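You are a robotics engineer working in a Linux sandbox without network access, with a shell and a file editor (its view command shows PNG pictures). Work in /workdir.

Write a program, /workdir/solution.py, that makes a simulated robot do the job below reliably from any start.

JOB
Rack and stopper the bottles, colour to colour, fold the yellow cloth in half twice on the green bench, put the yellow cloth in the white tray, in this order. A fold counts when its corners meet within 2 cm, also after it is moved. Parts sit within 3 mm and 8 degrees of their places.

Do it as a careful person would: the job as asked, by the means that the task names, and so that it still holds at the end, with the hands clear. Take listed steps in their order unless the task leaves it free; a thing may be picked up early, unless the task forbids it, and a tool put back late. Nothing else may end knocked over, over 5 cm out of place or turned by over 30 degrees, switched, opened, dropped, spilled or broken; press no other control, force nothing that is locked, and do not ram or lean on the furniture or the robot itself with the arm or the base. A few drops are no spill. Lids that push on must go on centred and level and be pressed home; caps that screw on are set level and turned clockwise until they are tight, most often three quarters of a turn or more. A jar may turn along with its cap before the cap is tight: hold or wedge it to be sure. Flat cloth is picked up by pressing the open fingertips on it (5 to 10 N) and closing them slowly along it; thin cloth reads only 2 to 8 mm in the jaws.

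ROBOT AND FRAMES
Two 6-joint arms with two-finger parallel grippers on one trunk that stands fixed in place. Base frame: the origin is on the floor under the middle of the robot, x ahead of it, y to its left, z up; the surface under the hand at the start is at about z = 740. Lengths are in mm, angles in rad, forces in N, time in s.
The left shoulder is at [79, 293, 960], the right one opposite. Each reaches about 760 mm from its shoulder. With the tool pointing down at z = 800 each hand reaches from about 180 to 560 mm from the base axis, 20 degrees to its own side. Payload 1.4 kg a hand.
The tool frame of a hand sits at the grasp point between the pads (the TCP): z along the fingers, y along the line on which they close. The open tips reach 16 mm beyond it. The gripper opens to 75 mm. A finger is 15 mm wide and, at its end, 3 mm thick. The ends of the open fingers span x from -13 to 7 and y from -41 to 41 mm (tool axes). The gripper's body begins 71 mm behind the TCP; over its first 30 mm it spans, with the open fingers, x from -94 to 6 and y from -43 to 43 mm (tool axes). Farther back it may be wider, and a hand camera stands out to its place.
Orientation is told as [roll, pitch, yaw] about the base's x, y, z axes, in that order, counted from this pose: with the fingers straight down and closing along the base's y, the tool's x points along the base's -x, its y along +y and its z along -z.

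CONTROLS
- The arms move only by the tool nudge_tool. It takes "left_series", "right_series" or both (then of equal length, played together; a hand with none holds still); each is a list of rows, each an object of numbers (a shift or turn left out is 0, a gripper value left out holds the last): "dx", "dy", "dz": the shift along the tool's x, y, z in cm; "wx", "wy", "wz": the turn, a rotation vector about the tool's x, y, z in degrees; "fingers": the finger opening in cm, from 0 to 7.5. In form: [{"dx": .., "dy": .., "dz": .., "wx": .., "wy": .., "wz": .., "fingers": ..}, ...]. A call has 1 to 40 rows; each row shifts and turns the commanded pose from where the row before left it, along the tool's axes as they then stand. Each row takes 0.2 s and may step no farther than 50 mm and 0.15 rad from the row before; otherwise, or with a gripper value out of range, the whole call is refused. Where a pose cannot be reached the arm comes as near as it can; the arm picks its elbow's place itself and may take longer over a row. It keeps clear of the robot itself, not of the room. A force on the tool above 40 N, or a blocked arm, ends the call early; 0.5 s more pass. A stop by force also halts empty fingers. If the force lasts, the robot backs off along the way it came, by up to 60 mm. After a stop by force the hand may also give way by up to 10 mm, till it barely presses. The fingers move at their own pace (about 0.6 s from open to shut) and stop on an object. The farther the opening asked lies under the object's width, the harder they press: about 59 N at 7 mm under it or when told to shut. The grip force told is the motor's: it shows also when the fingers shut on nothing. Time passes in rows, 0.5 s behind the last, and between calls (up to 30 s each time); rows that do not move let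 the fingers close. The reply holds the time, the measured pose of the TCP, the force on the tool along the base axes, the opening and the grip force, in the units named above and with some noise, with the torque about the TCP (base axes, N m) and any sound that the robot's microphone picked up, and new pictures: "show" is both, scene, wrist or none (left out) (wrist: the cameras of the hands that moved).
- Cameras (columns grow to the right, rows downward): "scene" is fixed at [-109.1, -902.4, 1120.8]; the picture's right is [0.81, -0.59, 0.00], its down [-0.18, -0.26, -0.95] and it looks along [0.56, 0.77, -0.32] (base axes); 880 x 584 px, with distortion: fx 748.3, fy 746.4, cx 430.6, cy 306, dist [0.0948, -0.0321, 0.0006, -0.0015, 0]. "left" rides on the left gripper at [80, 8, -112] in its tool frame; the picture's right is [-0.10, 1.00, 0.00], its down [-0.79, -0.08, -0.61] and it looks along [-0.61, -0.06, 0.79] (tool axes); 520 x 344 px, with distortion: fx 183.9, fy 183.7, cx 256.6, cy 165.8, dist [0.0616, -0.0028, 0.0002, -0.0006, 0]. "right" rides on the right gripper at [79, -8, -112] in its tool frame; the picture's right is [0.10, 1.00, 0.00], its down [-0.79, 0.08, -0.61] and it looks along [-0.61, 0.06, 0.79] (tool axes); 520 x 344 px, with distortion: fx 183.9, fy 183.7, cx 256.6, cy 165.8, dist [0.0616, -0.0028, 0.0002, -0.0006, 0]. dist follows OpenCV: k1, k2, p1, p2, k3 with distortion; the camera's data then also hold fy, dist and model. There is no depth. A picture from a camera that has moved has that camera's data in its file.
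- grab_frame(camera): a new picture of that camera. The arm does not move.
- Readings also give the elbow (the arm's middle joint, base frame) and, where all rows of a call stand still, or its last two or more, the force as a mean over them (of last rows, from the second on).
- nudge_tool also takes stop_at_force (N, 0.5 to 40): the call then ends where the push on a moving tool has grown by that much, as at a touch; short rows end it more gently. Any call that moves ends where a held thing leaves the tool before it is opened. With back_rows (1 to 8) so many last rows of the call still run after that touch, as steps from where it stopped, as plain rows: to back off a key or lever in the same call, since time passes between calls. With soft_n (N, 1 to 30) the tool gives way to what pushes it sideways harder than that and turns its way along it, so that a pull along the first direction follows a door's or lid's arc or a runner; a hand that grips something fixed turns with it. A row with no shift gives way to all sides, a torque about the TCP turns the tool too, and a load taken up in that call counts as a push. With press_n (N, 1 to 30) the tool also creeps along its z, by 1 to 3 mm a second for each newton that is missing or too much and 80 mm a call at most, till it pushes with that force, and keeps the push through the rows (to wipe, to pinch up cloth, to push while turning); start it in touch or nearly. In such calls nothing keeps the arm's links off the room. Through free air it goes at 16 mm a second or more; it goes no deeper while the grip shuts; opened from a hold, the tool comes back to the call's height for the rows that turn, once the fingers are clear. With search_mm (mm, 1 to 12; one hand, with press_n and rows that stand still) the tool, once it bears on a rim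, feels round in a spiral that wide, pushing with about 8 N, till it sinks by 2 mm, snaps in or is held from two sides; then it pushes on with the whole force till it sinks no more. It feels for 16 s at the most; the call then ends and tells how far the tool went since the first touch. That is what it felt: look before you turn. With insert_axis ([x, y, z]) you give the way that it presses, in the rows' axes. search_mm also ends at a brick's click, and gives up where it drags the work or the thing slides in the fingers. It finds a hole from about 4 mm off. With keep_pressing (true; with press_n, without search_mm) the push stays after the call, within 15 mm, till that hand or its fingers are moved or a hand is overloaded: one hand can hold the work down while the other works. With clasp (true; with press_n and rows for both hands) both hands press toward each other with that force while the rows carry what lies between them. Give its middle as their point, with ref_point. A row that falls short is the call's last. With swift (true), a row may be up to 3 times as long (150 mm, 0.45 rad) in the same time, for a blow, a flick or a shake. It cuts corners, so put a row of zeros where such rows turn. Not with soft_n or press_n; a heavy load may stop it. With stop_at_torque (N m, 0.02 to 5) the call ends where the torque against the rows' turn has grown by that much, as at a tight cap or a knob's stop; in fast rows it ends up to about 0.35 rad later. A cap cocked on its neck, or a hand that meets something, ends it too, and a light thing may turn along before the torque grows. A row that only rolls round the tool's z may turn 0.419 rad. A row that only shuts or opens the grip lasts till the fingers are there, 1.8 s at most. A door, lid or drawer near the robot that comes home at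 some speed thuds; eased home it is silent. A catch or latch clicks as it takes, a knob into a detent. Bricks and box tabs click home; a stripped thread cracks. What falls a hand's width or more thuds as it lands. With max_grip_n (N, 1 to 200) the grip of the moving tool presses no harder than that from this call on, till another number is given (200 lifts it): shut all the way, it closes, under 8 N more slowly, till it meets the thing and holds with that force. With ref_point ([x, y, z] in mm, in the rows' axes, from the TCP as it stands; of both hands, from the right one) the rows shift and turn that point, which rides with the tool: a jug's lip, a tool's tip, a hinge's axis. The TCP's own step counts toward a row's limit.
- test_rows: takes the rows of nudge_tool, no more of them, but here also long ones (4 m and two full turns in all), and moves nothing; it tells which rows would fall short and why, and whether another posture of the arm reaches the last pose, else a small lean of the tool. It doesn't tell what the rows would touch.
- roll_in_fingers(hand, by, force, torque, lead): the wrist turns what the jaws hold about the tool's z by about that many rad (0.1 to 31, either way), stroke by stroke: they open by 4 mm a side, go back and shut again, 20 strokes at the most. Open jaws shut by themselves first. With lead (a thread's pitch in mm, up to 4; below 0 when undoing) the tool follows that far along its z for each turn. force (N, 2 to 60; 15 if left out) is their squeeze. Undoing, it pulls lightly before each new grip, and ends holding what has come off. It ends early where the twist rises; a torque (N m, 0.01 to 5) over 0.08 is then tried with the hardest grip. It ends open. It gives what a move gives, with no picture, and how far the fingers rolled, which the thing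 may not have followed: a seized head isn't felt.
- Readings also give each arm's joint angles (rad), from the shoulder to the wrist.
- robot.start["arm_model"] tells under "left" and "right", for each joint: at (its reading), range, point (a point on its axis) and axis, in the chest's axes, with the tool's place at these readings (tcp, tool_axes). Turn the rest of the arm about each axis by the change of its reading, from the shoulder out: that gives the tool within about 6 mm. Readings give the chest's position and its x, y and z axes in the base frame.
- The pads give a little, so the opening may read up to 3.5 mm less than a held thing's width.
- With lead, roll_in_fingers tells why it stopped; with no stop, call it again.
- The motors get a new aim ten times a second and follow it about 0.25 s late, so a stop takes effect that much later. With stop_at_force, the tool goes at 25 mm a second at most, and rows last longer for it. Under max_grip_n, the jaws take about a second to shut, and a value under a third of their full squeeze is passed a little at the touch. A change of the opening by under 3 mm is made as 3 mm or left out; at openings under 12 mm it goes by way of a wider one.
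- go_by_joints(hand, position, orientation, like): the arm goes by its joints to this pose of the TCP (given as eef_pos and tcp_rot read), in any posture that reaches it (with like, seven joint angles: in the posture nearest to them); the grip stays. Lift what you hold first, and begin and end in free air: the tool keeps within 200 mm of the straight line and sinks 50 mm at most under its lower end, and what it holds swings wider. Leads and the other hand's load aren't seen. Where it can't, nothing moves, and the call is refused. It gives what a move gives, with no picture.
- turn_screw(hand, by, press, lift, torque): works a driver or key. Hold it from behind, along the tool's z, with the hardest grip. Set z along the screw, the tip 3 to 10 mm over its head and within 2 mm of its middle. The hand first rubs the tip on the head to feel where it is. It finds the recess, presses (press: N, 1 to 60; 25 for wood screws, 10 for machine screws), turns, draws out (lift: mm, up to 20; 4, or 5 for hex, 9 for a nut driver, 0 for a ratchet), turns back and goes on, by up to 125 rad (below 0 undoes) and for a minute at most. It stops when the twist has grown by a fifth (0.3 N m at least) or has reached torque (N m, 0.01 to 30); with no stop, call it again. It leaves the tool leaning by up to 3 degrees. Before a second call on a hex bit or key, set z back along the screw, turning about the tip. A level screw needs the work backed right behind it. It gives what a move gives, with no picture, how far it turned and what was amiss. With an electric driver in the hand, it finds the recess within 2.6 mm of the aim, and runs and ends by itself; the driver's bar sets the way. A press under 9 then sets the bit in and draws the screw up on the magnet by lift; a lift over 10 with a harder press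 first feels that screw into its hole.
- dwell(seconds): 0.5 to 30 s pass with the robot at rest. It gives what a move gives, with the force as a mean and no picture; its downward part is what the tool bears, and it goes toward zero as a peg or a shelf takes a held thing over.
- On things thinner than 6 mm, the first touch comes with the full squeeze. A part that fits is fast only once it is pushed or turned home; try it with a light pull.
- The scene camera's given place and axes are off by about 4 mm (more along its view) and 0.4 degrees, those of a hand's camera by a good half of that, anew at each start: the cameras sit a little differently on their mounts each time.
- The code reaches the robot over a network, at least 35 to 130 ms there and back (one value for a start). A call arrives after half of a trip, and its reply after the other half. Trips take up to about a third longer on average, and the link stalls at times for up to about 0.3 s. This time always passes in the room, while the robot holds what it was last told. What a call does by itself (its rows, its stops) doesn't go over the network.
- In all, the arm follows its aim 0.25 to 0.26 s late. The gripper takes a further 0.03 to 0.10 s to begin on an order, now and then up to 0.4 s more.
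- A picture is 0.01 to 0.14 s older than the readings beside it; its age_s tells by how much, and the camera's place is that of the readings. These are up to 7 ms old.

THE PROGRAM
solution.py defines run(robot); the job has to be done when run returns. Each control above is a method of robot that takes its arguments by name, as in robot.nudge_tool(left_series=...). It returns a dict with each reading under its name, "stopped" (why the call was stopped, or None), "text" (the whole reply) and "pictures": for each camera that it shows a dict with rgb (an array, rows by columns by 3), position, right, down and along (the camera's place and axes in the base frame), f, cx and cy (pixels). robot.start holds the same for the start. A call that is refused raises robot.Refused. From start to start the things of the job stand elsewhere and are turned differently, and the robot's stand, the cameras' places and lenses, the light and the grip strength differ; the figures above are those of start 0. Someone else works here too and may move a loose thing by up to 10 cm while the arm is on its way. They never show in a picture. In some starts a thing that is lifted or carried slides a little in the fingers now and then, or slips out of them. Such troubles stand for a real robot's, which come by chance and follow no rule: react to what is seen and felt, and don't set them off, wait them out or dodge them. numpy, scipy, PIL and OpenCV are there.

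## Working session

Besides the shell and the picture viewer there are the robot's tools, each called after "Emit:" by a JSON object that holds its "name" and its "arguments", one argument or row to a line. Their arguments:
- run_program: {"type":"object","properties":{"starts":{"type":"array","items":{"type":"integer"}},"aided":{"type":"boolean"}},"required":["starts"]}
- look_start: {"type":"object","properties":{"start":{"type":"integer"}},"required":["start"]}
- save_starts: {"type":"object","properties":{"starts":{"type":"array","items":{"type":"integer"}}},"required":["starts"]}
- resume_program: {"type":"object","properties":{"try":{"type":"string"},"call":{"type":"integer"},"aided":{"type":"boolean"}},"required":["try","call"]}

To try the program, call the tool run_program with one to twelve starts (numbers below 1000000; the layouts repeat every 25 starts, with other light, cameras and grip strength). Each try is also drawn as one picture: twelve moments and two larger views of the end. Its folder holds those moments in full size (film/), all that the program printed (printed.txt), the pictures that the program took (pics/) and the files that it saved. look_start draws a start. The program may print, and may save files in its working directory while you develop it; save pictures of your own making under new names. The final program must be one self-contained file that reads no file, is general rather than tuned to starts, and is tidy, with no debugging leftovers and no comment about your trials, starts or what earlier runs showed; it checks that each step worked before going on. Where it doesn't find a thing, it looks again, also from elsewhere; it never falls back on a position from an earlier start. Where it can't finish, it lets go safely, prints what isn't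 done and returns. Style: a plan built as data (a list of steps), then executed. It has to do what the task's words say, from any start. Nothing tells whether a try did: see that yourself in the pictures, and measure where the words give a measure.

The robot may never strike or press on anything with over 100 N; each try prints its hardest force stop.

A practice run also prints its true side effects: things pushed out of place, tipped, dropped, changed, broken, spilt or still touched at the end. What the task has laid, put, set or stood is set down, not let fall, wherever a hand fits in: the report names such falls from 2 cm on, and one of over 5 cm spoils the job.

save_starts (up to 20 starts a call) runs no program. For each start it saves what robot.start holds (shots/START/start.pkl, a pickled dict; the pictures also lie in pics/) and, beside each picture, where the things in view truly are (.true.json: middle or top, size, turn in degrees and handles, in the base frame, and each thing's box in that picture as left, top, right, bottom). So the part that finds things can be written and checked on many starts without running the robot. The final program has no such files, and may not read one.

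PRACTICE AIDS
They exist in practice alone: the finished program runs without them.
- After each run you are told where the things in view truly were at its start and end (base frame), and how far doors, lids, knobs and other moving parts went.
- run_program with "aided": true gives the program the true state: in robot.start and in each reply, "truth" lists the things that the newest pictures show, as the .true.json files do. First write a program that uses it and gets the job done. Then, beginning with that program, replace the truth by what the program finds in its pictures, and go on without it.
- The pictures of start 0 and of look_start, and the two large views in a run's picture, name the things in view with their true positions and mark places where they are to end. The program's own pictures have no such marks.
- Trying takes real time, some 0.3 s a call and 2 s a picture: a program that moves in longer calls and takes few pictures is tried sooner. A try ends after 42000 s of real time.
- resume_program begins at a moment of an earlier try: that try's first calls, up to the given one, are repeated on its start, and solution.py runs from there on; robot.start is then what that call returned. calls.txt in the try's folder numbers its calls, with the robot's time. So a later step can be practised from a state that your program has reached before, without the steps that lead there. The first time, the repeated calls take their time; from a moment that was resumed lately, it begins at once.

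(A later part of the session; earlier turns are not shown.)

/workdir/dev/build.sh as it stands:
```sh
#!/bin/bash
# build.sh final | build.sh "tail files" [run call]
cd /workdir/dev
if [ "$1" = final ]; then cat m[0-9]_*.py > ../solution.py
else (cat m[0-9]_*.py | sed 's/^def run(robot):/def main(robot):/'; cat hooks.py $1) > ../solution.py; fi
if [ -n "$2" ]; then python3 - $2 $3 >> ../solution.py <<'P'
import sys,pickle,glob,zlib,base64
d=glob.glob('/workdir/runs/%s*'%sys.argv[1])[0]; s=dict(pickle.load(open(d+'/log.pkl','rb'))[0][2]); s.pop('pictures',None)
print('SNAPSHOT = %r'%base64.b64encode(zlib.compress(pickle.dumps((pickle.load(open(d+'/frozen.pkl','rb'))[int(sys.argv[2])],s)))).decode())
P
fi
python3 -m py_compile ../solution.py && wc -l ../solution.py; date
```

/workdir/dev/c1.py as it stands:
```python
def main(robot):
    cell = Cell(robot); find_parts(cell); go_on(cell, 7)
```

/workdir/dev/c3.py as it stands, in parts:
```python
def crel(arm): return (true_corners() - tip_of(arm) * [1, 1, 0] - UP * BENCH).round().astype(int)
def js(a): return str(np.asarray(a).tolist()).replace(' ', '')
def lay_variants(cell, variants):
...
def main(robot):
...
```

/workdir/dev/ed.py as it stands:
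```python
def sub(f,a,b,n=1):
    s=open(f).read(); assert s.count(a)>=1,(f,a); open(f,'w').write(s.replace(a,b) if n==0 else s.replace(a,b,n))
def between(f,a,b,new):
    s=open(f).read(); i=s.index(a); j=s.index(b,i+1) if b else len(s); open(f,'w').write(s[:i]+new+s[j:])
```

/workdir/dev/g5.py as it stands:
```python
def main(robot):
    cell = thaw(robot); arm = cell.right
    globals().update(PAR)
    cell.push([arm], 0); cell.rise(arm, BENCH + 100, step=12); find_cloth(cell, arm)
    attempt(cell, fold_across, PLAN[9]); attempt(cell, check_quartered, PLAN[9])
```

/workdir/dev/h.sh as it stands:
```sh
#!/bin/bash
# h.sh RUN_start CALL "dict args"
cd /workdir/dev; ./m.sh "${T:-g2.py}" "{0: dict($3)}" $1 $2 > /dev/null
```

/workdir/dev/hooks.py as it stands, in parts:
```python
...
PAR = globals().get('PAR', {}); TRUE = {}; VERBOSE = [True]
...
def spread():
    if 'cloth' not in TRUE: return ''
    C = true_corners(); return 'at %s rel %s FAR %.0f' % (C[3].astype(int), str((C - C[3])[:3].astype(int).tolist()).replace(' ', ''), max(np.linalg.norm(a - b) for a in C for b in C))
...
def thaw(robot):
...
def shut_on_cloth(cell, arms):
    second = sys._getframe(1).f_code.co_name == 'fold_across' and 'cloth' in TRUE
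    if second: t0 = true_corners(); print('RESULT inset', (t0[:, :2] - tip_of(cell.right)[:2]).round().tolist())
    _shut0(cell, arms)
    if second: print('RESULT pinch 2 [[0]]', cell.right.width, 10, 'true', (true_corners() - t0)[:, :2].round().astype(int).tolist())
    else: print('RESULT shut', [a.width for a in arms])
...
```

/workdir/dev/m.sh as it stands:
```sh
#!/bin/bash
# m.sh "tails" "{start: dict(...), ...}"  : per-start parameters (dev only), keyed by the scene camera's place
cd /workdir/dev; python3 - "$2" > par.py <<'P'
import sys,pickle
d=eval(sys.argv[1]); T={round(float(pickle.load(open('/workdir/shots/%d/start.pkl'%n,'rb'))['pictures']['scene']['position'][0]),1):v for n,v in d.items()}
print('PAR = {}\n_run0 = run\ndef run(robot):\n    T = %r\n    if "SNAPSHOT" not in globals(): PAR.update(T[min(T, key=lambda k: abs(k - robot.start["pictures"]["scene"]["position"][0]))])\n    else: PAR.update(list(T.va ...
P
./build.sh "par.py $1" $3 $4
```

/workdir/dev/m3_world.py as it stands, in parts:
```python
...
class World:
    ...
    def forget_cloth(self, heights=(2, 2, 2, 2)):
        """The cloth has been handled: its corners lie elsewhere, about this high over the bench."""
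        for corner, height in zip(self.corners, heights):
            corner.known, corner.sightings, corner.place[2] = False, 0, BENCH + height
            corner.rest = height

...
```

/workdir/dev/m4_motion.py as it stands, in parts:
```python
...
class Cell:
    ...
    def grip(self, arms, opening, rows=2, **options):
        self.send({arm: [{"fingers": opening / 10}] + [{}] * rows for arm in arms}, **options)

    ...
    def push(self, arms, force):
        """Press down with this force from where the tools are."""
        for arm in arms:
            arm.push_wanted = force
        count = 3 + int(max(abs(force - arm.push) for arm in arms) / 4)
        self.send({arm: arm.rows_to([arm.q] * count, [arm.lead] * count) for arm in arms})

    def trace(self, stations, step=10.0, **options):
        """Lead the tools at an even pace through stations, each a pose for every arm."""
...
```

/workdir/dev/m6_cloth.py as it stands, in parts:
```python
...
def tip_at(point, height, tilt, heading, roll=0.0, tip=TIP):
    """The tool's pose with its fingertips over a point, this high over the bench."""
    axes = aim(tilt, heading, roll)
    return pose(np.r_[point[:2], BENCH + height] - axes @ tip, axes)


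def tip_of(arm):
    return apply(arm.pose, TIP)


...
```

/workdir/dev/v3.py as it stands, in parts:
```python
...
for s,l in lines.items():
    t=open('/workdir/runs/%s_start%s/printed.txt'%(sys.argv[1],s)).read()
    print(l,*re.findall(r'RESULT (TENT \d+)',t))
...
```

```bash
cd /workdir/dev; ./c.sh 086; T=g5.py ./h.sh 058_start9 71 "DOUBLE_PINCH=46"
```

```text
086/3 | {DOUBLE_PINCH:46} | in36,0 | p 12,21/14,24 w3.1 | Q 164 [59,-153],[61,-121],[82,-134] h-26 |  fold the cloth in half again: cannot find the corners of the cloth.
```

Emit:
{"name": "resume_program", "arguments": {
  "try": "058_start9",
  "call": 71,
  "aided": true
}}

```text
start 9: the program ran to its end; ended at 185 s after 29 calls; force stops 0; side effects: none; picture: runs/087_start9/film.png
truly, at the start (base frame, mm): bottle rack middle [440.0, 310.0, 753.0], turned -90.0 degrees; red density bottle middle [639.0, 221.0, 783.0], turned -87.0 degrees; red stopper middle [565.0, 289.0, 765.0], turned -87.0 degrees; blue density bottle middle [631.0, 365.0, 783.0], turned -87.0 degrees; blue stopper middle [569.0, 217.0, 765.0], turned -87.0 degrees; black density bottle middle [635.0, 293.0, 783.0], turned -87.0 degrees; black stopper middle [561.0, 361.0, 765.0], turned -87.0 degrees; yellow cloth middle [514.0, -10.0, 741.0], its own corners [[367.0, -176.0, 741.0], [664.0, -179.0, 742.0], [662.0, 160.0, 741.0], [364.0, 156.0, 746.0]], 100% lying open; green bench top [520.0, -10.0, 740.0], turned -90.0 degrees; cloth tray top [510.0, -340.0, 744.0], turned -90.0 degrees
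truly, at the end (base frame, mm): bottle rack middle [440.0, 310.0, 753.0], turned -90.0 degrees; red density bottle middle [639.0, 221.0, 783.0], turned -87.0 degrees; red stopper middle [565.0, 289.0, 765.0], turned -87.0 degrees; blue density bottle middle [631.0, 365.0, 783.0], turned -87.0 degrees; blue stopper middle [569.0, 217.0, 765.0], turned -87.0 degrees; black density bottle middle [635.0, 293.0, 783.0], turned -87.0 degrees; black stopper middle [561.0, 361.0, 765.0], turned -87.0 degrees; yellow cloth middle [391.0, -74.0, 744.0], its own corners [[495.0, -45.0, 743.0], [496.0, -48.0, 741.0], [485.0, -36.0, 745.0], [485.0, -33.0, 744.0]], 27% lying open; green bench top [520.0, -10.0, 740.0], turned -90.0 degrees; cloth tray top [510.0, -340.0, 744.0], turned -90.0 degrees; white tray middle [510.0, -340.0, 752.0], turned -90.0 degrees
```

```bash
cd /workdir/dev; ./c.sh 087; T=g5.py ./h.sh 058_start11 65 "DOUBLE_PINCH=46"
```

```text
087/9 | {DOUBLE_PINCH:46} | in41,3 | p 16,25/17,27 w5.5 | Q 19 [10,-12],[11,-15],[0,-3] h-29
```

Emit:
{"name": "resume_program", "arguments": {
  "try": "058_start11",
  "call": 65,
  "aided": true
}}

```text
start 11: the program ran to its end; ended at 184 s after 33 calls; force stops 0; side effects: none; picture: runs/088_start11/film.png
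truly, at the start (base frame, mm): bottle rack middle [440.0, 260.0, 753.0], turned -90.0 degrees; red density bottle middle [630.0, 167.0, 783.0], turned -89.0 degrees; red stopper middle [559.0, 238.0, 765.0], turned -89.0 degrees; blue density bottle middle [627.0, 311.0, 783.0], turned -89.0 degrees; blue stopper middle [560.0, 166.0, 765.0], turned -89.0 degrees; black density bottle middle [629.0, 239.0, 783.0], turned -89.0 degrees; black stopper middle [557.0, 310.0, 765.0], turned -89.0 degrees; yellow cloth middle [514.0, -60.0, 741.0], its own corners [[367.0, -226.0, 741.0], [664.0, -229.0, 742.0], [662.0, 110.0, 741.0], [364.0, 106.0, 746.0]], 100% lying open; green bench top [520.0, -60.0, 740.0], turned -90.0 degrees; cloth tray top [510.0, -390.0, 744.0], turned -90.0 degrees
truly, at the end (base frame, mm): bottle rack middle [440.0, 260.0, 753.0], turned -90.0 degrees; red density bottle middle [630.0, 167.0, 783.0], turned -89.0 degrees; red stopper middle [559.0, 238.0, 765.0], turned -89.0 degrees; blue density bottle middle [627.0, 311.0, 783.0], turned -89.0 degrees; blue stopper middle [560.0, 166.0, 765.0], turned -89.0 degrees; black density bottle middle [629.0, 239.0, 783.0], turned -89.0 degrees; black stopper middle [557.0, 310.0, 765.0], turned -89.0 degrees; yellow cloth middle [393.0, -114.0, 747.0], its own corners [[485.0, -75.0, 741.0], [461.0, -98.0, 741.0], [491.0, -79.0, 758.0], [492.0, -76.0, 748.0]], 26% lying open; green bench top [520.0, -60.0, 740.0], turned -90.0 degrees; cloth tray top [510.0, -390.0, 744.0], turned -90.0 degrees; white tray middle [510.0, -390.0, 752.0], turned -90.0 degrees
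```

```bash
cd /workdir/dev; ./c.sh 088
```

```text
088/11 | {DOUBLE_PINCH:46} | in42,3 | p 12,23/14,25 w5.2 | Q 39 [-7,1],[-31,-22],[-1,-3] h-27 |  fold the cloth in half again: the cloth does not lie folded in four.
```

```bash
cd /workdir/dev; cp m6_cloth.py old/m6_089.py; ./build.sh c1.py
```

```text
1837 ../solution.py
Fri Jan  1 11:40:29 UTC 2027
```

Emit:
{"name": "run_program", "arguments": {
  "starts": [25,26,27,28,30,31,32,33,34,35,37,39],
  "aided": true
}}

```text
start 25: the program ran to its end; ended at 208 s after 110 calls; force stops 0; side effects: none; picture: runs/089_start25/film.png
truly, at the start (base frame, mm): bottle rack middle [440.0, 160.0, 753.0], turned -90.0 degrees; red density bottle middle [638.0, 95.0, 783.0], turned -90.0 degrees; red stopper middle [569.0, 167.0, 765.0], turned -90.0 degrees; blue density bottle middle [639.0, 239.0, 783.0], turned -90.0 degrees; blue stopper middle [568.0, 95.0, 765.0], turned -90.0 degrees; black density bottle middle [639.0, 167.0, 783.0], turned -90.0 degrees; black stopper middle [569.0, 239.0, 765.0], turned -90.0 degrees; yellow cloth middle [514.0, -160.0, 741.0], its own corners [[367.0, -326.0, 741.0], [664.0, -329.0, 742.0], [662.0, 10.0, 741.0], [364.0, 6.0, 746.0]], 100% lying open; green bench top [520.0, -160.0, 740.0], turned -90.0 degrees; cloth tray top [510.0, -490.0, 744.0], turned -90.0 degrees
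truly, at the end (base frame, mm): bottle rack middle [440.0, 160.0, 753.0], turned -90.0 degrees; red density bottle middle [638.0, 95.0, 783.0], turned -90.0 degrees; red stopper middle [569.0, 167.0, 765.0], turned -90.0 degrees; blue density bottle middle [639.0, 239.0, 783.0], turned -90.0 degrees; blue stopper middle [568.0, 95.0, 765.0], turned -90.0 degrees; black density bottle middle [639.0, 167.0, 783.0], turned -90.0 degrees; black stopper middle [569.0, 239.0, 765.0], turned -90.0 degrees; yellow cloth middle [501.0, -495.0, 748.0], its own corners [[582.0, -427.0, 746.0], [577.0, -429.0, 745.0], [585.0, -423.0, 748.0], [579.0, -423.0, 747.0]], 26% lying open; green bench top [520.0, -160.0, 740.0], turned -90.0 degrees; cloth tray top [510.0, -490.0, 744.0], turned -90.0 degrees; white tray middle [510.0, -490.0, 752.0], turned -90.0 degrees

start 26: the program ran to its end; ended at 231 s after 114 calls; force stops 0; side effects: none; picture: runs/089_start26/film.png
truly, at the start (base frame, mm): bottle rack middle [440.0, 310.0, 753.0], turned -90.0 degrees; red density bottle middle [626.0, 237.0, 783.0], turned -90.0 degrees; red stopper middle [556.0, 309.0, 765.0], turned -90.0 degrees; blue density bottle middle [626.0, 381.0, 783.0], turned -90.0 degrees; blue stopper middle [556.0, 237.0, 765.0], turned -90.0 degrees; black density bottle middle [626.0, 309.0, 783.0], turned -90.0 degrees; black stopper middle [556.0, 381.0, 765.0], turned -90.0 degrees; yellow cloth middle [514.0, -10.0, 741.0], its own corners [[367.0, -176.0, 741.0], [664.0, -179.0, 742.0], [662.0, 160.0, 741.0], [364.0, 156.0, 746.0]], 100% lying open; green bench top [520.0, -10.0, 740.0], turned -90.0 degrees; cloth tray top [510.0, -340.0, 744.0], turned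 -90.0 degrees; white tray middle [510.0, -340.0, 752.0], turned -90.0 degrees
truly, at the end (base frame, mm): bottle rack middle [440.0, 310.0, 753.0], turned -90.0 degrees; red density bottle middle [626.0, 237.0, 783.0], turned -90.0 degrees; red stopper middle [556.0, 309.0, 765.0], turned -90.0 degrees; blue density bottle middle [626.0, 381.0, 783.0], turned -90.0 degrees; blue stopper middle [556.0, 237.0, 765.0], turned -90.0 degrees; black density bottle middle [626.0, 309.0, 783.0], turned -90.0 degrees; black stopper middle [556.0, 381.0, 765.0], turned -90.0 degrees; yellow cloth middle [502.0, -343.0, 748.0], its own corners [[585.0, -274.0, 746.0], [578.0, -274.0, 745.0], [582.0, -272.0, 750.0], [581.0, -275.0, 748.0]], 26% lying open; green bench top [520.0, -10.0, 740.0], turned -90.0 degrees; cloth tray top [510.0, -340.0, 744.0], turned -90.0 degrees; white tray middle [510.0, -340.0, 752.0], turned -90.0 degrees; bottle tray middle [596.0, 309.0, 748.0], turned -90.0 degrees

start 27: the program ran to its end; ended at 207 s after 102 calls; force stops 0; side effects: none; picture: runs/089_start27/film.png
truly, at the start (base frame, mm): bottle rack middle [440.0, 260.0, 753.0], turned -90.0 degrees; red density bottle middle [637.0, 177.0, 783.0], turned -90.0 degrees; red stopper middle [568.0, 249.0, 765.0], turned -90.0 degrees; blue density bottle middle [638.0, 321.0, 783.0], turned -90.0 degrees; blue stopper middle [567.0, 177.0, 765.0], turned -90.0 degrees; black density bottle middle [638.0, 249.0, 783.0], turned -90.0 degrees; black stopper middle [568.0, 321.0, 765.0], turned -90.0 degrees; yellow cloth middle [514.0, -60.0, 741.0], its own corners [[367.0, -226.0, 741.0], [664.0, -229.0, 742.0], [662.0, 110.0, 741.0], [364.0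, 106.0, 746.0]], 100% lying open; green bench top [520.0, -60.0, 740.0], turned -90.0 degrees; cloth tray top [510.0, -390.0, 744.0], turned -90.0 degrees
truly, at the end (base frame, mm): bottle rack middle [440.0, 260.0, 753.0], turned -90.0 degrees; red density bottle middle [637.0, 177.0, 783.0], turned -90.0 degrees; red stopper middle [568.0, 249.0, 765.0], turned -90.0 degrees; blue density bottle middle [638.0, 321.0, 783.0], turned -90.0 degrees; blue stopper middle [567.0, 177.0, 765.0], turned -90.0 degrees; black density bottle middle [638.0, 249.0, 783.0], turned -90.0 degrees; black stopper middle [568.0, 321.0, 765.0], turned -90.0 degrees; yellow cloth middle [499.0, -391.0, 748.0], its own corners [[579.0, -324.0, 746.0], [579.0, -326.0, 745.0], [584.0, -324.0, 750.0], [583.0, -325.0, 748.0]], 27% lying open; green bench top [520.0, -60.0, 740.0], turned -90.0 degrees; cloth tray top [510.0, -390.0, 744.0], turned -90.0 degrees; white tray middle [510.0, -390.0, 752.0], turned -90.0 degrees
truly, parts that move: chest of test sheets this monday drawer slides from 0 (shut) to 260 (open) mm: 0 at the start, 0 to 0 on the way, 0 at the end; chest of test sheets this tuesday drawer slides from 0 (shut) to 260 (open) mm: 0 at the start, 0 to 0 on the way, 0 at the end

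start 28: the program ran to its end; ended at 219 s after 108 calls; force stops 0; side effects: none; picture: runs/089_start28/film.png
truly, at the start (base frame, mm): bottle rack middle [440.0, 210.0, 753.0], turned -90.0 degrees; red density bottle middle [641.0, 131.0, 783.0], turned -86.0 degrees; red stopper middle [566.0, 198.0, 765.0], turned -86.0 degrees; blue density bottle middle [631.0, 275.0, 783.0], turned -86.0 degrees; blue stopper middle [571.0, 126.0, 765.0], turned -86.0 degrees; black density bottle middle [636.0, 203.0, 783.0], turned -86.0 degrees; black stopper middle [561.0, 270.0, 765.0], turned -86.0 degrees; yellow cloth middle [514.0, -110.0, 741.0], its own corners [[367.0, -276.0, 741.0], [664.0, -279.0, 742.0], [662.0, 60.0, 741.0], [364.0, 56.0, 746.0]], 100% lying open; green bench top [520.0, -110.0, 740.0], turned -90.0 degrees; cloth tray top [510.0, -440.0, 744.0], turned -90.0 degrees; white tray middle [510.0, -440.0, 752.0], turned -90.0 degrees
truly, at the end (base frame, mm): bottle rack middle [440.0, 210.0, 753.0], turned -90.0 degrees; red density bottle middle [641.0, 131.0, 783.0], turned -86.0 degrees; red stopper middle [566.0, 198.0, 765.0], turned -86.0 degrees; blue density bottle middle [631.0, 275.0, 783.0], turned -86.0 degrees; blue stopper middle [571.0, 126.0, 765.0], turned -86.0 degrees; black density bottle middle [636.0, 203.0, 783.0], turned -86.0 degrees; black stopper middle [561.0, 270.0, 765.0], turned -86.0 degrees; yellow cloth middle [512.0, -453.0, 749.0], its own corners [[592.0, -383.0, 747.0], [592.0, -383.0, 745.0], [594.0, -386.0, 750.0], [586.0, -379.0, 747.0]], 25% lying open; green bench top [520.0, -110.0, 740.0], turned -90.0 degrees; cloth tray top [510.0, -440.0, 744.0], turned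 -90.0 degrees; white tray middle [510.0, -440.0, 752.0], turned -90.0 degrees
truly, parts that move: chest of test sheets this monday drawer slides from 0 (shut) to 260 (open) mm: 0 at the start, 0 to 0 on the way, 0 at the end

start 30: the program ran to its end; ended at 323 s after 207 calls; force stops 0; side effects: none; picture: runs/089_start30/film.png
truly, at the start (base frame, mm): bottle rack middle [440.0, 360.0, 753.0], turned -90.0 degrees; red density bottle middle [620.0, 288.0, 783.0], turned -90.0 degrees; red stopper middle [550.0, 360.0, 765.0], turned -90.0 degrees; blue density bottle middle [620.0, 432.0, 783.0], turned -90.0 degrees; blue stopper middle [550.0, 288.0, 765.0], turned -90.0 degrees; black density bottle middle [620.0, 360.0, 783.0], turned -90.0 degrees; black stopper middle [550.0, 432.0, 765.0], turned -90.0 degrees; yellow cloth middle [514.0, 40.0, 741.0], its own corners [[367.0, -126.0, 741.0], [664.0, -129.0, 742.0], [662.0, 210.0, 741.0], [364.0, 206.0, 746.0]], 100% lying open; green bench top [520.0, 40.0, 740.0], turned -90.0 degrees; cloth tray top [510.0, -290.0, 744.0], turned -90.0 degrees; white tray middle [510.0, -290.0, 752.0], turned -90.0 degrees
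truly, at the end (base frame, mm): bottle rack middle [440.0, 360.0, 753.0], turned -90.0 degrees; red density bottle middle [620.0, 288.0, 783.0], turned -90.0 degrees; red stopper middle [550.0, 360.0, 765.0], turned -90.0 degrees; blue density bottle middle [620.0, 432.0, 783.0], turned -90.0 degrees; blue stopper middle [550.0, 288.0, 765.0], turned -90.0 degrees; black density bottle middle [620.0, 360.0, 783.0], turned -90.0 degrees; black stopper middle [550.0, 432.0, 765.0], turned -90.0 degrees; yellow cloth middle [390.0, 13.0, 752.0], its own corners [[443.0, 2.0, 741.0], [450.0, 44.0, 742.0], [507.0, 11.0, 741.0], [398.0, 153.0, 741.0]], 31% lying open; green bench top [520.0, 40.0, 740.0], turned -90.0 degrees; cloth tray top [510.0, -290.0, 744.0], turned -90.0 degrees; white tray middle [510.0, -290.0, 752.0], turned -90.0 degrees; bottle tray middle [590.0, 360.0, 748.0], turned -90.0 degrees

start 31: the program ran to its end; ended at 202 s after 102 calls; force stops 0; side effects: none; picture: runs/089_start31/film.png
truly, at the start (base frame, mm): bottle rack middle [440.0, 310.0, 753.0], turned -90.0 degrees; red density bottle middle [626.0, 231.0, 783.0], turned -89.0 degrees; red stopper middle [555.0, 303.0, 765.0], turned -89.0 degrees; blue density bottle middle [624.0, 375.0, 783.0], turned -89.0 degrees; blue stopper middle [556.0, 231.0, 765.0], turned -89.0 degrees; black density bottle middle [625.0, 303.0, 783.0], turned -89.0 degrees; black stopper middle [554.0, 375.0, 765.0], turned -89.0 degrees; yellow cloth middle [514.0, -10.0, 741.0], its own corners [[367.0, -176.0, 741.0], [664.0, -179.0, 742.0], [662.0, 160.0, 741.0], [364.0, 156.0, 746.0]], 100% lying open; green bench top [520.0, -10.0, 740.0], turned -90.0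 degrees; cloth tray top [510.0, -340.0, 744.0], turned -90.0 degrees; white tray middle [510.0, -340.0, 752.0], turned -90.0 degrees
truly, at the end (base frame, mm): bottle rack middle [440.0, 310.0, 753.0], turned -90.0 degrees; red density bottle middle [626.0, 231.0, 783.0], turned -89.0 degrees; red stopper middle [555.0, 303.0, 765.0], turned -89.0 degrees; black density bottle middle [625.0, 303.0, 783.0], turned -89.0 degrees; black stopper middle [554.0, 375.0, 765.0], turned -89.0 degrees; yellow cloth middle [498.0, -337.0, 748.0], its own corners [[577.0, -269.0, 746.0], [578.0, -270.0, 745.0], [581.0, -266.0, 750.0], [579.0, -268.0, 748.0]], 26% lying open; green bench top [520.0, -10.0, 740.0], turned -90.0 degrees; cloth tray top [510.0, -340.0, 744.0], turned -90.0 degrees; white tray middle [510.0, -340.0, 752.0], turned -90.0 degrees; bottle tray middle [595.0, 303.0, 748.0], turned -89.0 degrees

start 32: the program ran to its end; ended at 236 s after 124 calls; force stops 0; side effects: none; picture: runs/089_start32/film.png
truly, at the start (base frame, mm): bottle rack middle [440.0, 360.0, 753.0], turned -90.0 degrees; red density bottle middle [622.0, 281.0, 783.0], turned -92.0 degrees; red stopper middle [554.0, 355.0, 765.0], turned -92.0 degrees; blue density bottle middle [626.0, 425.0, 783.0], turned -92.0 degrees; blue stopper middle [552.0, 284.0, 765.0], turned -92.0 degrees; black density bottle middle [624.0, 353.0, 783.0], turned -92.0 degrees; black stopper middle [556.0, 427.0, 765.0], turned -92.0 degrees; yellow cloth middle [514.0, 40.0, 741.0], its own corners [[367.0, -126.0, 741.0], [664.0, -129.0, 742.0], [662.0, 210.0, 741.0], [364.0, 206.0, 746.0]], 100% lying open; green bench top [520.0, 40.0, 740.0], turned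 -90.0 degrees; cloth tray top [510.0, -290.0, 744.0], turned -90.0 degrees; white tray middle [510.0, -290.0, 752.0], turned -90.0 degrees
truly, at the end (base frame, mm): bottle rack middle [440.0, 360.0, 753.0], turned -90.0 degrees; red density bottle middle [622.0, 281.0, 783.0], turned -92.0 degrees; red stopper middle [554.0, 355.0, 765.0], turned -92.0 degrees; blue density bottle middle [626.0, 425.0, 783.0], turned -92.0 degrees; blue stopper middle [552.0, 284.0, 765.0], turned -92.0 degrees; black density bottle middle [624.0, 353.0, 783.0], turned -92.0 degrees; black stopper middle [556.0, 427.0, 765.0], turned -92.0 degrees; yellow cloth middle [505.0, -297.0, 748.0], its own corners [[577.0, -224.0, 746.0], [580.0, -230.0, 745.0], [599.0, -235.0, 746.0], [586.0, -227.0, 745.0]], 28% lying open; green bench top [520.0, 40.0, 740.0], turned -90.0 degrees; cloth tray top [510.0, -290.0, 744.0], turned -90.0 degrees; white tray middle [510.0, -290.0, 752.0], turned -90.0 degrees; bottle tray middle [594.0, 354.0, 748.0], turned -92.0 degrees

start 33: the program ran to its end; ended at 198 s after 104 calls; force stops 0; side effects: none; picture: runs/089_start33/film.png
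truly, at the start (base frame, mm): bottle rack middle [440.0, 210.0, 753.0], turned -90.0 degrees; red density bottle middle [632.0, 119.0, 783.0], turned -90.0 degrees; red stopper middle [562.0, 191.0, 765.0], turned -90.0 degrees; blue density bottle middle [631.0, 263.0, 783.0], turned -90.0 degrees; blue stopper middle [562.0, 119.0, 765.0], turned -90.0 degrees; black density bottle middle [632.0, 191.0, 783.0], turned -90.0 degrees; black stopper middle [561.0, 263.0, 765.0], turned -90.0 degrees; yellow cloth middle [514.0, -110.0, 741.0], its own corners [[367.0, -276.0, 741.0], [664.0, -279.0, 742.0], [662.0, 60.0, 741.0], [364.0, 56.0, 746.0]], 100% lying open; green bench top [520.0, -110.0, 740.0], turned -90.0 degrees; cloth tray top [510.0, -440.0, 744.0], turned -90.0 degrees; white tray middle [510.0, -440.0, 752.0], turned -90.0 degrees
truly, at the end (base frame, mm): bottle rack middle [440.0, 210.0, 753.0], turned -90.0 degrees; red density bottle middle [632.0, 119.0, 783.0], turned -90.0 degrees; red stopper middle [562.0, 191.0, 765.0], turned -90.0 degrees; blue density bottle middle [631.0, 263.0, 783.0], turned -90.0 degrees; blue stopper middle [562.0, 119.0, 765.0], turned -90.0 degrees; black density bottle middle [632.0, 191.0, 783.0], turned -90.0 degrees; black stopper middle [561.0, 263.0, 765.0], turned -90.0 degrees; yellow cloth middle [496.0, -443.0, 748.0], its own corners [[576.0, -373.0, 746.0], [570.0, -373.0, 745.0], [580.0, -373.0, 750.0], [576.0, -373.0, 748.0]], 26% lying open; green bench top [520.0, -110.0, 740.0], turned -90.0 degrees; cloth tray top [510.0, -440.0, 744.0], turned -90.0 degrees; white tray middle [510.0, -440.0, 752.0], turned -90.0 degrees

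start 34: the program ran to its end; ended at 217 s after 112 calls; force stops 0; side effects: none; picture: runs/089_start34/film.png
truly, at the start (base frame, mm): bottle rack middle [440.0, 310.0, 753.0], turned -90.0 degrees; red density bottle middle [639.0, 221.0, 783.0], turned -87.0 degrees; red stopper middle [565.0, 289.0, 765.0], turned -87.0 degrees; blue density bottle middle [631.0, 365.0, 783.0], turned -87.0 degrees; blue stopper middle [569.0, 217.0, 765.0], turned -87.0 degrees; black density bottle middle [635.0, 293.0, 783.0], turned -87.0 degrees; black stopper middle [561.0, 361.0, 765.0], turned -87.0 degrees; yellow cloth middle [514.0, -10.0, 741.0], its own corners [[367.0, -176.0, 741.0], [664.0, -179.0, 742.0], [662.0, 160.0, 741.0], [364.0, 156.0, 746.0]], 100% lying open; green bench top [520.0, -10.0, 740.0], turned -90.0 degrees; cloth tray top [510.0, -340.0, 744.0], turned -90.0 degrees; white tray middle [510.0, -340.0, 752.0], turned -90.0 degrees
truly, at the end (base frame, mm): bottle rack middle [440.0, 310.0, 753.0], turned -90.0 degrees; red density bottle middle [639.0, 221.0, 783.0], turned -87.0 degrees; red stopper middle [565.0, 289.0, 765.0], turned -87.0 degrees; blue density bottle middle [631.0, 365.0, 783.0], turned -87.0 degrees; blue stopper middle [569.0, 217.0, 765.0], turned -87.0 degrees; black density bottle middle [635.0, 293.0, 783.0], turned -87.0 degrees; black stopper middle [561.0, 361.0, 765.0], turned -87.0 degrees; yellow cloth middle [500.0, -350.0, 748.0], its own corners [[566.0, -273.0, 746.0], [573.0, -277.0, 745.0], [590.0, -283.0, 746.0], [571.0, -272.0, 747.0]], 28% lying open; green bench top [520.0, -10.0, 740.0], turned -90.0 degrees; cloth tray top [510.0, -340.0, 744.0], turned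 -90.0 degrees; white tray middle [510.0, -340.0, 752.0], turned -90.0 degrees

start 35: the program ran to its end; ended at 210 s after 108 calls; force stops 0; side effects: none; picture: runs/089_start35/film.png
truly, at the start (base frame, mm): bottle rack middle [440.0, 260.0, 753.0], turned -90.0 degrees; red density bottle middle [639.0, 187.0, 783.0], turned -89.0 degrees; red stopper middle [567.0, 257.0, 765.0], turned -89.0 degrees; blue density bottle middle [635.0, 331.0, 783.0], turned -89.0 degrees; blue stopper middle [569.0, 185.0, 765.0], turned -89.0 degrees; black density bottle middle [637.0, 259.0, 783.0], turned -89.0 degrees; black stopper middle [565.0, 329.0, 765.0], turned -89.0 degrees; yellow cloth middle [514.0, -60.0, 741.0], its own corners [[367.0, -226.0, 741.0], [664.0, -229.0, 742.0], [662.0, 110.0, 741.0], [364.0, 106.0, 746.0]], 100% lying open; green bench top [520.0, -60.0, 740.0], turned -90.0 degrees; cloth tray top [510.0, -390.0, 744.0], turned -90.0 degrees; bottle tray middle [607.0, 258.0, 748.0], turned -89.0 degrees
truly, at the end (base frame, mm): bottle rack middle [440.0, 260.0, 753.0], turned -90.0 degrees; red density bottle middle [639.0, 187.0, 783.0], turned -89.0 degrees; red stopper middle [567.0, 257.0, 765.0], turned -89.0 degrees; blue density bottle middle [635.0, 331.0, 783.0], turned -89.0 degrees; blue stopper middle [569.0, 185.0, 765.0], turned -89.0 degrees; black density bottle middle [637.0, 259.0, 783.0], turned -89.0 degrees; black stopper middle [565.0, 329.0, 765.0], turned -89.0 degrees; yellow cloth middle [502.0, -398.0, 748.0], its own corners [[587.0, -332.0, 747.0], [581.0, -332.0, 745.0], [584.0, -328.0, 749.0], [582.0, -329.0, 747.0]], 26% lying open; green bench top [520.0, -60.0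, 740.0], turned -90.0 degrees; cloth tray top [510.0, -390.0, 744.0], turned -90.0 degrees; white tray middle [510.0, -390.0, 752.0], turned -90.0 degrees

start 37: the program ran to its end; ended at 207 s after 104 calls; force stops 0; side effects: none; picture: runs/089_start37/film.png
truly, at the start (base frame, mm): bottle rack middle [440.0, 260.0, 753.0], turned -90.0 degrees; red density bottle middle [644.0, 195.0, 783.0], turned -89.0 degrees; red stopper middle [573.0, 266.0, 765.0], turned -89.0 degrees; blue density bottle middle [642.0, 339.0, 783.0], turned -89.0 degrees; blue stopper middle [574.0, 194.0, 765.0], turned -89.0 degrees; black density bottle middle [643.0, 267.0, 783.0], turned -89.0 degrees; black stopper middle [572.0, 338.0, 765.0], turned -89.0 degrees; yellow cloth middle [514.0, -60.0, 741.0], its own corners [[367.0, -226.0, 741.0], [664.0, -229.0, 742.0], [662.0, 110.0, 741.0], [364.0, 106.0, 746.0]], 100% lying open; green bench top [520.0, -60.0, 740.0], turned -90.0 degrees; cloth tray top [510.0, -390.0, 744.0], turned -90.0 degrees; white tray middle [510.0, -390.0, 752.0], turned -90.0 degrees
truly, at the end (base frame, mm): bottle rack middle [440.0, 260.0, 753.0], turned -90.0 degrees; red density bottle middle [644.0, 195.0, 783.0], turned -89.0 degrees; red stopper middle [573.0, 266.0, 765.0], turned -89.0 degrees; blue density bottle middle [642.0, 339.0, 783.0], turned -89.0 degrees; blue stopper middle [574.0, 194.0, 765.0], turned -89.0 degrees; black density bottle middle [643.0, 267.0, 783.0], turned -89.0 degrees; black stopper middle [572.0, 338.0, 765.0], turned -89.0 degrees; yellow cloth middle [499.0, -391.0, 748.0], its own corners [[578.0, -325.0, 746.0], [575.0, -323.0, 745.0], [586.0, -322.0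, 749.0], [582.0, -322.0, 747.0]], 27% lying open; green bench top [520.0, -60.0, 740.0], turned -90.0 degrees; cloth tray top [510.0, -390.0, 744.0], turned -90.0 degrees; white tray middle [510.0, -390.0, 752.0], turned -90.0 degrees
truly, parts that move: chest of test sheets this monday drawer slides from 0 (shut) to 260 (open) mm: 0 at the start, 0 to 0 on the way, 0 at the end; chest of test sheets this tuesday drawer slides from 0 (shut) to 260 (open) mm: 0 at the start, 0 to 0 on the way, 0 at the end

start 39: the program ran to its end; ended at 218 s after 110 calls; force stops 0; side effects: none; picture: runs/089_start39/film.png
truly, at the start (base frame, mm): bottle rack middle [440.0, 160.0, 753.0], turned -90.0 degrees; red density bottle middle [626.0, 81.0, 783.0], turned -91.0 degrees; red stopper middle [557.0, 154.0, 765.0], turned -91.0 degrees; blue density bottle middle [627.0, 225.0, 783.0], turned -91.0 degrees; blue stopper middle [556.0, 82.0, 765.0], turned -91.0 degrees; black density bottle middle [627.0, 153.0, 783.0], turned -91.0 degrees; black stopper middle [557.0, 226.0, 765.0], turned -91.0 degrees; yellow cloth middle [514.0, -160.0, 741.0], its own corners [[367.0, -326.0, 741.0], [664.0, -329.0, 742.0], [662.0, 10.0, 741.0], [364.0, 6.0, 746.0]], 100% lying open; green bench top [520.0, -160.0, 740.0], turned -90.0 degrees; cloth tray top [510.0, -490.0, 744.0], turned -90.0 degrees; bottle tray middle [597.0, 153.0, 748.0], turned -91.0 degrees; white tray middle [510.0, -490.0, 752.0], turned -90.0 degrees
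truly, at the end (base frame, mm): bottle rack middle [440.0, 160.0, 753.0], turned -90.0 degrees; red density bottle middle [626.0, 81.0, 783.0], turned -91.0 degrees; blue density bottle middle [627.0, 225.0, 783.0], turned -91.0 degrees; black density bottle middle [627.0, 153.0, 783.0], turned -91.0 degrees; yellow cloth middle [503.0, -495.0, 748.0], its own corners [[584.0, -430.0, 747.0], [583.0, -430.0, 745.0], [587.0, -425.0, 750.0], [586.0, -428.0, 748.0]], 26% lying open; green bench top [520.0, -160.0, 740.0], turned -90.0 degrees; cloth tray top [510.0, -490.0, 744.0], turned -90.0 degrees; white tray middle [510.0, -490.0, 752.0], turned -90.0 degrees
truly, parts that move: chest of test sheets this monday drawer slides from 0 (shut) to 260 (open) mm: 0 at the start, 0 to 0 on the way, 0 at the end; chest of test sheets this tuesday drawer slides from 0 (shut) to 260 (open) mm: 0 at the start, 0 to 0 on the way, 0 at the end
```

```bash
cd /workdir/dev; ./c.sh 089
```

```text
089/25 |  | f1 R5,-2 L4,-1 | in33,4 | p 9,21/9,22 w3.0 | Q 15 [2,-13],[5,-14],[1,0] h-13 | E 10 [3,-4],[-2,-6],[6,0]
089/26 |  | f1 R6,-2 L3,0 | in34,4 | p 10,22/10,23 w5.5 | Q 10 [-2,-8],[2,-10],[1,-1] h-17 | E 7 [4,1],[-3,1],[1,3]
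089/27 |  | f1 R5,-3 L2,-1 | in36,2 | p 10,22/10,22 w5.8 | Q 8 [-3,-2],[2,-6],[0,0] h-21 | E 7 [-4,1],[-4,-1],[1,1]
089/28 |  | f1 R5,-2 L2,0 | in33,3 | p 9,21/9,22 w3.1 | Q 9 [0,-6],[3,-8],[1,0] h-15 | E 11 [6,-4],[6,-4],[8,-7]
089/30 |  | f1 R7,1 L2,2 | in40,4 | p 3,5/18,26 w2.1 | Q 179 [45,-151],[52,-109],[109,-142] h1 |  fold the cloth in half again: cannot find the corners of the cloth. |  fold the cloth in half again: cannot find the corners of the cloth.
089/31 |  | f1 R7,-1 L2,1 | in36,2 | p 10,20/10,22 w5.3 | Q 9 [-6,-1],[0,-7],[2,-1] h-21 | E 7 [-2,-1],[-1,-2],[2,2]
089/32 |  | f1 R7,-1 L2,2 | in35,2 | p 9,18/8,20 w6.4 | Q 15 [-13,2],[-6,-2],[2,-1] h-14 | E 25 [-9,3],[-6,-3],[13,-8]
089/33 |  | f1 R3,-3 L2,-1 | in35,2 | p 10,22/10,23 w3.6 | Q 48 [-3,-3],[-40,-25],[3,-4] h-19 | E 11 [0,0],[-6,0],[4,0]
089/34 |  | f1 R9,0 L3,1 | in33,-2 | p 11,22/11,23 w4.2 | Q 12 [-7,4],[3,-3],[4,1] h-14 | E 26 [-5,-1],[2,-5],[19,-11]
089/35 |  | f1 R4,-3 L2,-1 | in36,2 | p 10,22/10,23 w5.1 | Q 10 [-1,-6],[3,-9],[3,-1] h-20 | E 6 [5,-3],[-1,-3],[2,1]
089/37 |  | f1 R7,-3 L3,0 | in36,3 | p 8,21/8,22 w3.6 | Q 48 [-5,-3],[-41,-24],[1,-2] h-20 | E 12 [-4,-3],[-7,-1],[4,0]
089/39 |  | f1 R7,-2 L4,0 | in34,4 | p 10,22/10,23 w5.9 | Q 10 [-1,-6],[4,-9],[2,0] h-16 | E 8 [-2,-2],[-3,-2],[1,3]
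```

```bash
cd /workdir
cat > dev/way.py <<'E'
import sys,re,glob,numpy as np
# way.py RUN_start func : true corners relative to the right tip after each call made from func
for name in sys.argv[2:]:
    L=open(glob.glob('/workdir/runs/%s'%name)[0]+'/printed.txt').read().split('\n'); C=None; print('==',name)
    for i,l in enumerate(L):
        if l.startswith('#') and re.search(sys.argv[1],l):
            m=re.search(r'R\[(.*?)\] t(\d+) w(\S+)',l)
            if not m: continue
            if L[i+1].startswith('   CLOTH'): C=np.array(eval(L[i+1][9:].split(']]')[0]+']]'))
            if C is None: continue
            p=np.array(m[1].split(),float); print(l.split()[0],l.split()[2].split(':')[0][:22],p.round().astype(int),'t'+m[2],'w'+m[3],str((C-[p[0],p[1],740]).round().astype(int).tolist()).replace(' ',''))
E
python3 dev/way.py 'trace<lay_in|shut_on_cloth.*scoop|scoop:\d+<lay_in_tray:\d+<att|grip<lay_in' 089_start32 089_start34 089_start26; grep -h "RESULT scoop" runs/089_*/printed.txt | cut -c8-100;  for s in 25 26 27 28 31 32 33 34 35 37 39; do python3 dev/way.py 'trace<fold_across' 089_start$s | sed -n 3p | sed "s/^/$s /"; done
```

```text
== 089_start32
#112 trace<lay_in_tray [ 388 -120  791] t37 w6.5 [[66,144,2],[72,139,1],[84,132,3],[78,139,1]]
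#113 trace<lay_in_tray [388 -68 873] t33 w6.5 [[59,70,2],[65,64,1],[76,56,4],[71,64,1]]
#114 trace<lay_in_tray [443 -62 934] t29 w6.4 [[34,41,22],[34,33,22],[52,25,33],[40,34,24]]
#115 trace<lay_in_tray [524 -86 934] t29 w6.4 [[32,27,19],[30,21,19],[53,15,33],[37,20,22]]
#116 trace<lay_in_tray [ 527 -111  918] t29 w6.4 [[34,26,3],[31,19,2],[55,13,17],[38,19,6]]
#117 trace<lay_in_tray [ 528 -202  899] t25 w6.4 [[40,66,1],[39,60,1],[56,46,4],[47,62,2]]
#118 trace<lay_in_tray [ 529 -278  851] t22 w6.2 [[50,127,14],[51,119,11],[72,116,24],[59,127,19]]
#119 trace<lay_in_tray [ 532 -374  780] t22 w6.2 [[45,150,6],[48,144,5],[67,138,6],[54,147,5]]
#120 grip<lay_in_tray [ 532 -373  781] t22 w26.3 [[45,149,6],[48,143,5],[67,137,6],[54,146,5]]
== 089_start34
#100 trace<lay_in_tray [ 387 -174  794] t36 w3.4 [[56,140,3],[67,133,1],[77,119,1],[64,137,2]]
#101 trace<lay_in_tray [ 385 -124  876] t32 w3.4 [[53,71,2],[63,62,1],[72,49,5],[60,67,2]]
#102 trace<lay_in_tray [ 447 -112  934] t27 w3.4 [[36,21,25],[35,15,23],[54,3,41],[38,19,26]]
#103 trace<lay_in_tray [ 528 -138  934] t27 w3.4 [[37,26,25],[36,20,24],[55,8,41],[39,24,27]]
#104 trace<lay_in_tray [ 528 -162  916] t26 w3.4 [[35,26,7],[35,20,6],[55,13,23],[37,25,9]]
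#105 trace<lay_in_tray [ 529 -250  900] t22 w3.4 [[40,56,1],[43,51,1],[56,38,9],[42,56,2]]
#106 trace<lay_in_tray [ 528 -327  851] t18 w3.4 [[48,124,20],[53,118,21],[70,108,28],[53,124,23]]
#107 trace<lay_in_tray [ 533 -420  781] t19 w3.4 [[33,147,6],[40,142,5],[57,135,6],[38,147,8]]
#108 grip<lay_in_tray [ 534 -419  782] t19 w26.4 [[32,147,6],[39,142,5],[56,136,6],[37,147,8]]
== 089_start26
#102 trace<lay_in_tray [ 387 -169  793] t36 w3.4 [[82,132,2],[86,130,1],[85,139,5],[83,139,3]]
#103 trace<lay_in_tray [ 386 -115  873] t31 w3.3 [[74,55,2],[77,53,1],[77,62,3],[76,62,2]]
#104 trace<lay_in_tray [ 442 -109  934] t27 w3.3 [[59,28,32],[43,24,23],[56,54,40],[49,39,34]]
#105 trace<lay_in_tray [ 522 -134  935] t27 w3.3 [[60,36,33],[46,26,25],[50,60,39],[48,41,33]]
#106 trace<lay_in_tray [ 523 -159  916] t27 w3.3 [[58,11,11],[43,6,3],[53,43,16],[47,28,11]]
#107 trace<lay_in_tray [ 519 -247  899] t22 w3.3 [[58,47,1],[43,52,1],[56,50,5],[54,48,4]]
#108 trace<lay_in_tray [ 522 -325  853] t18 w3.3 [[61,123,13],[46,118,5],[58,126,15],[56,123,15]]
#109 trace<lay_in_tray [ 526 -420  780] t18 w3.3 [[59,145,6],[52,146,5],[56,148,10],[55,145,8]]
#110 grip<lay_in_tray [ 526 -420  780] t18 w26.2 [[59,146,6],[52,146,5],[56,148,10],[55,145,8]]
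scoop 3.3 at [ 469 -151  742] rel [[2,-11,1],[5,-12,-1],[1,0,2]] FAR 13
scoop 3.4 at [471 -11 743] rel [[-1,-7,-1],[3,-9,-2],[2,0,2]] FAR 10
scoop 3.6 at [483 -72 744] rel [[-3,-2,-2],[2,-6,-3],[3,-4,1]] FAR 7
scoop 3.4 at [ 466 -113  744] rel [[0,0,-2],[3,-2,-3],[9,-14,2]] FAR 17
scoop 3.4 at [480 -19 744] rel [[-6,0,-2],[0,-5,-3],[3,-2,1]] FAR 10
scoop 6.6 at [465  38 741] rel [[-13,2,1],[-6,-2,0],[6,-7,1]] FAR 21
scoop 3.4 at [ 481 -123  742] rel [[-4,-3,-1],[-41,-25,-1],[3,-5,0]] FAR 48
scoop 3.4 at [452 -20 742] rel [[-8,4,1],[3,-3,-1],[13,-17,-1]] FAR 30
scoop 3.7 at [478 -75 743] rel [[-1,-5,-1],[2,-8,-2],[4,-6,1]] FAR 8
scoop 3.3 at [479 -69 742] rel [[-5,-4,-1],[-41,-25,-1],[2,-2,0]] FAR 49
scoop 3.2 at [ 472 -164  744] rel [[-2,-4,-2],[3,-6,-3],[4,-3,1]] FAR 7
25 #76 trace<fold_across [ 396 -300  773] t34 w3.0 [[76,132,3],[79,130,1],[75,146,3],[74,146,1]]
26 #80 trace<fold_across [ 393 -152  776] t34 w3.1 [[79,131,2],[83,129,1],[81,135,5],[80,137,4]]
27 #68 trace<fold_across [ 392 -203  772] t34 w3.6 [[90,128,2],[95,124,1],[94,129,6],[93,129,4]]
28 #74 trace<fold_across [ 393 -248  774] t34 w3.1 [[74,136,2],[78,134,1],[76,140,5],[75,141,3]]
31 #68 trace<fold_across [ 390 -153  772] t34 w3.4 [[85,132,2],[92,126,1],[93,131,5],[91,131,4]]
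32 #90 trace<fold_across [ 393 -104  773] t35 w6.0 [[62,145,2],[69,140,1],[77,139,3],[75,140,1]]
33 #70 trace<fold_across [ 398 -257  774] t35 w3.4 [[81,132,1],[43,111,1],[87,131,2],[84,135,2]]
34 #70 trace<fold_across [ 386 -158  772] t34 w4.0 [[62,140,3],[72,132,1],[74,134,4],[70,136,3]]
35 #74 trace<fold_across [ 392 -205  775] t35 w4.2 [[87,127,2],[90,124,1],[91,130,4],[89,131,3]]
37 #70 trace<fold_across [ 392 -203  774] t34 w3.3 [[83,131,1],[47,111,1],[89,130,2],[88,132,2]]
39 #76 trace<fold_across [ 392 -303  772] t34 w3.2 [[79,135,2],[83,132,1],[81,139,5],[79,139,4]]
```

```bash
cd /workdir; grep -h "^#.*shut_on_cloth.*<fold_across\|^#.*grip<shut_on" runs/089_start{33,37,30}/printed.txt | cut -c1-90; grep -h "^#.*scoop" runs/089_start{32,34,28}/printed.txt | cut -c1-80 | awk 'NR%8==1'; cd dev; python3 - <<'E'
from ed import *
between('c3.py','def lay_variants','def main','''def lay_variants(cell, variants):
    arm = cell.right; point = tip_of(arm)[:2]
    for k, (name, v) in enumerate(variants):
        tilt, yaw, roll, far = v['tilt'], v.get('yaw', 0), v.get('roll', 45), v.get('far', 170); dx = v.get('dx', 0)
        try:
            up = [tip_at(point, 30, 10, 0), tip_at(point + [0, 20], 120, v.get('tent', tilt), 0, 10)] if k == 0 else [tip_at(point + [0, -45], 130, 15, yaw / 2, 25)]
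            cell.trace([{arm: s} for s in up + [tip_at(point + [x, y], h, tilt, yaw, r) for x, y, h, r in ((0, 70, 198, min(30, roll)), (dx, far, 198, roll), (dx, far - 5, 188, roll))]], step=9 if k == 0 else 14)
            cell.grip([arm], 0, rows=1); hang = crel(arm)
            skim = [tip_at(point + [0, y], h, tilt, yaw, roll) for y, h in v.get('skim', ((-45, 118),))]
            cell.trace([{arm: s} for s in skim + [tip_at(point + [0, -140], 12, 10, yaw / 2, 32)]], step=v.get('step', 9))
            print('RESULT VAR %s t%.0f hang %s w%.1f %s' % (name, tilt, js(hang[1:3]), arm.width, spread().split('rel ')[1]))
        except Trouble as t: print('RESULT VAR', name, t)
''')
open('g4.py','w').write('''def main(robot):
    cell = thaw(robot); world, arm = cell.world, cell.right
    cell.world.forget_cloth((5, 3, 3, 5)); shut_on_cloth(cell, [arm]); cell.push([arm], 0)
    lay_variants(cell, [('%s_%s_%s' % v[:3] + ''.join('_%s%s' % (k, len(x) if k == 'skim' else x) for k, x in (v[3] if v[3:] else {}).items()), dict(tilt=v[0], yaw=v[1], roll=v[2], **(v[3] if v[3:] else {}))) for v in PAR['v']])
''')
E
cat > last.sh <<'E'
#!/bin/bash
d=$(ls -d /workdir/runs/* | tail -1); basename $d; grep "RESULT [${1:-V}]\|Error\|Trouble\|TROUBLE" $d/printed.txt | cut -c8-${2:-150}
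E
chmod +x last.sh
```

```text
#35 66s grip<shut_on_cloth:1482<shut_on_cloth:1820 L[514.8  38.8 758.2] t9 w2.3 F[ 1. -2. 
#67 118s grip<shut_on_cloth:1482<shut_on_cloth:1820 R[ 395.1 -115.   758.9] t10 w3.6 F[-2.
#91 172s grip<shut_on_cloth:1482<shut_on_cloth:1820 R[ 399.4 -267.5  763. ] t41 w3.4 F[0. 
#35 70s grip<shut_on_cloth:1482<shut_on_cloth:1820 L[511.4  86.4 757. ] t10 w2.4 F[ 2. -2.
#67 124s grip<shut_on_cloth:1482<shut_on_cloth:1820 R[389.6 -61.8 759.4] t9 w3.6 F[-1.  0.
#91 179s grip<shut_on_cloth:1482<shut_on_cloth:1820 R[ 390.3 -212.1  763.6] t39 w3.3 F[-1.
#55 89s grip<shut_on_cloth:1482<shut_on_cloth:1820 L[512.9 184.4 757.9] t10 w2.1 F[-1.  1.
#85 139s grip<shut_on_cloth:1482<shut_on_cloth:1820 R[389.   38.  760.7] t10 w2.1 F[-1. -1
#103 193s move<scoop:1577<lay_in_tray:1613 R[ 389.6 -124.9  815.8] t37 w36.0 F[-
#91 174s move<scoop:1577<lay_in_tray:1613 R[ 385.5 -177.6  816.8] t37 w36.0 F[-2
#87 175s move<scoop:1577<lay_in_tray:1613 R[ 383.7 -265.   816.3] t42 w36.0 F[-3
```

```bash
cd /workdir/dev; T="c3.py g4.py" ./h.sh 089_start33 66 "v=[(26,8,22),(26,8,40),(22,15,45),(26,18,30),(30,10,15),(26,8,40,dict(step=5))]"; grep -c SNAPSHOT ../solution.py
```

```text
3
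```

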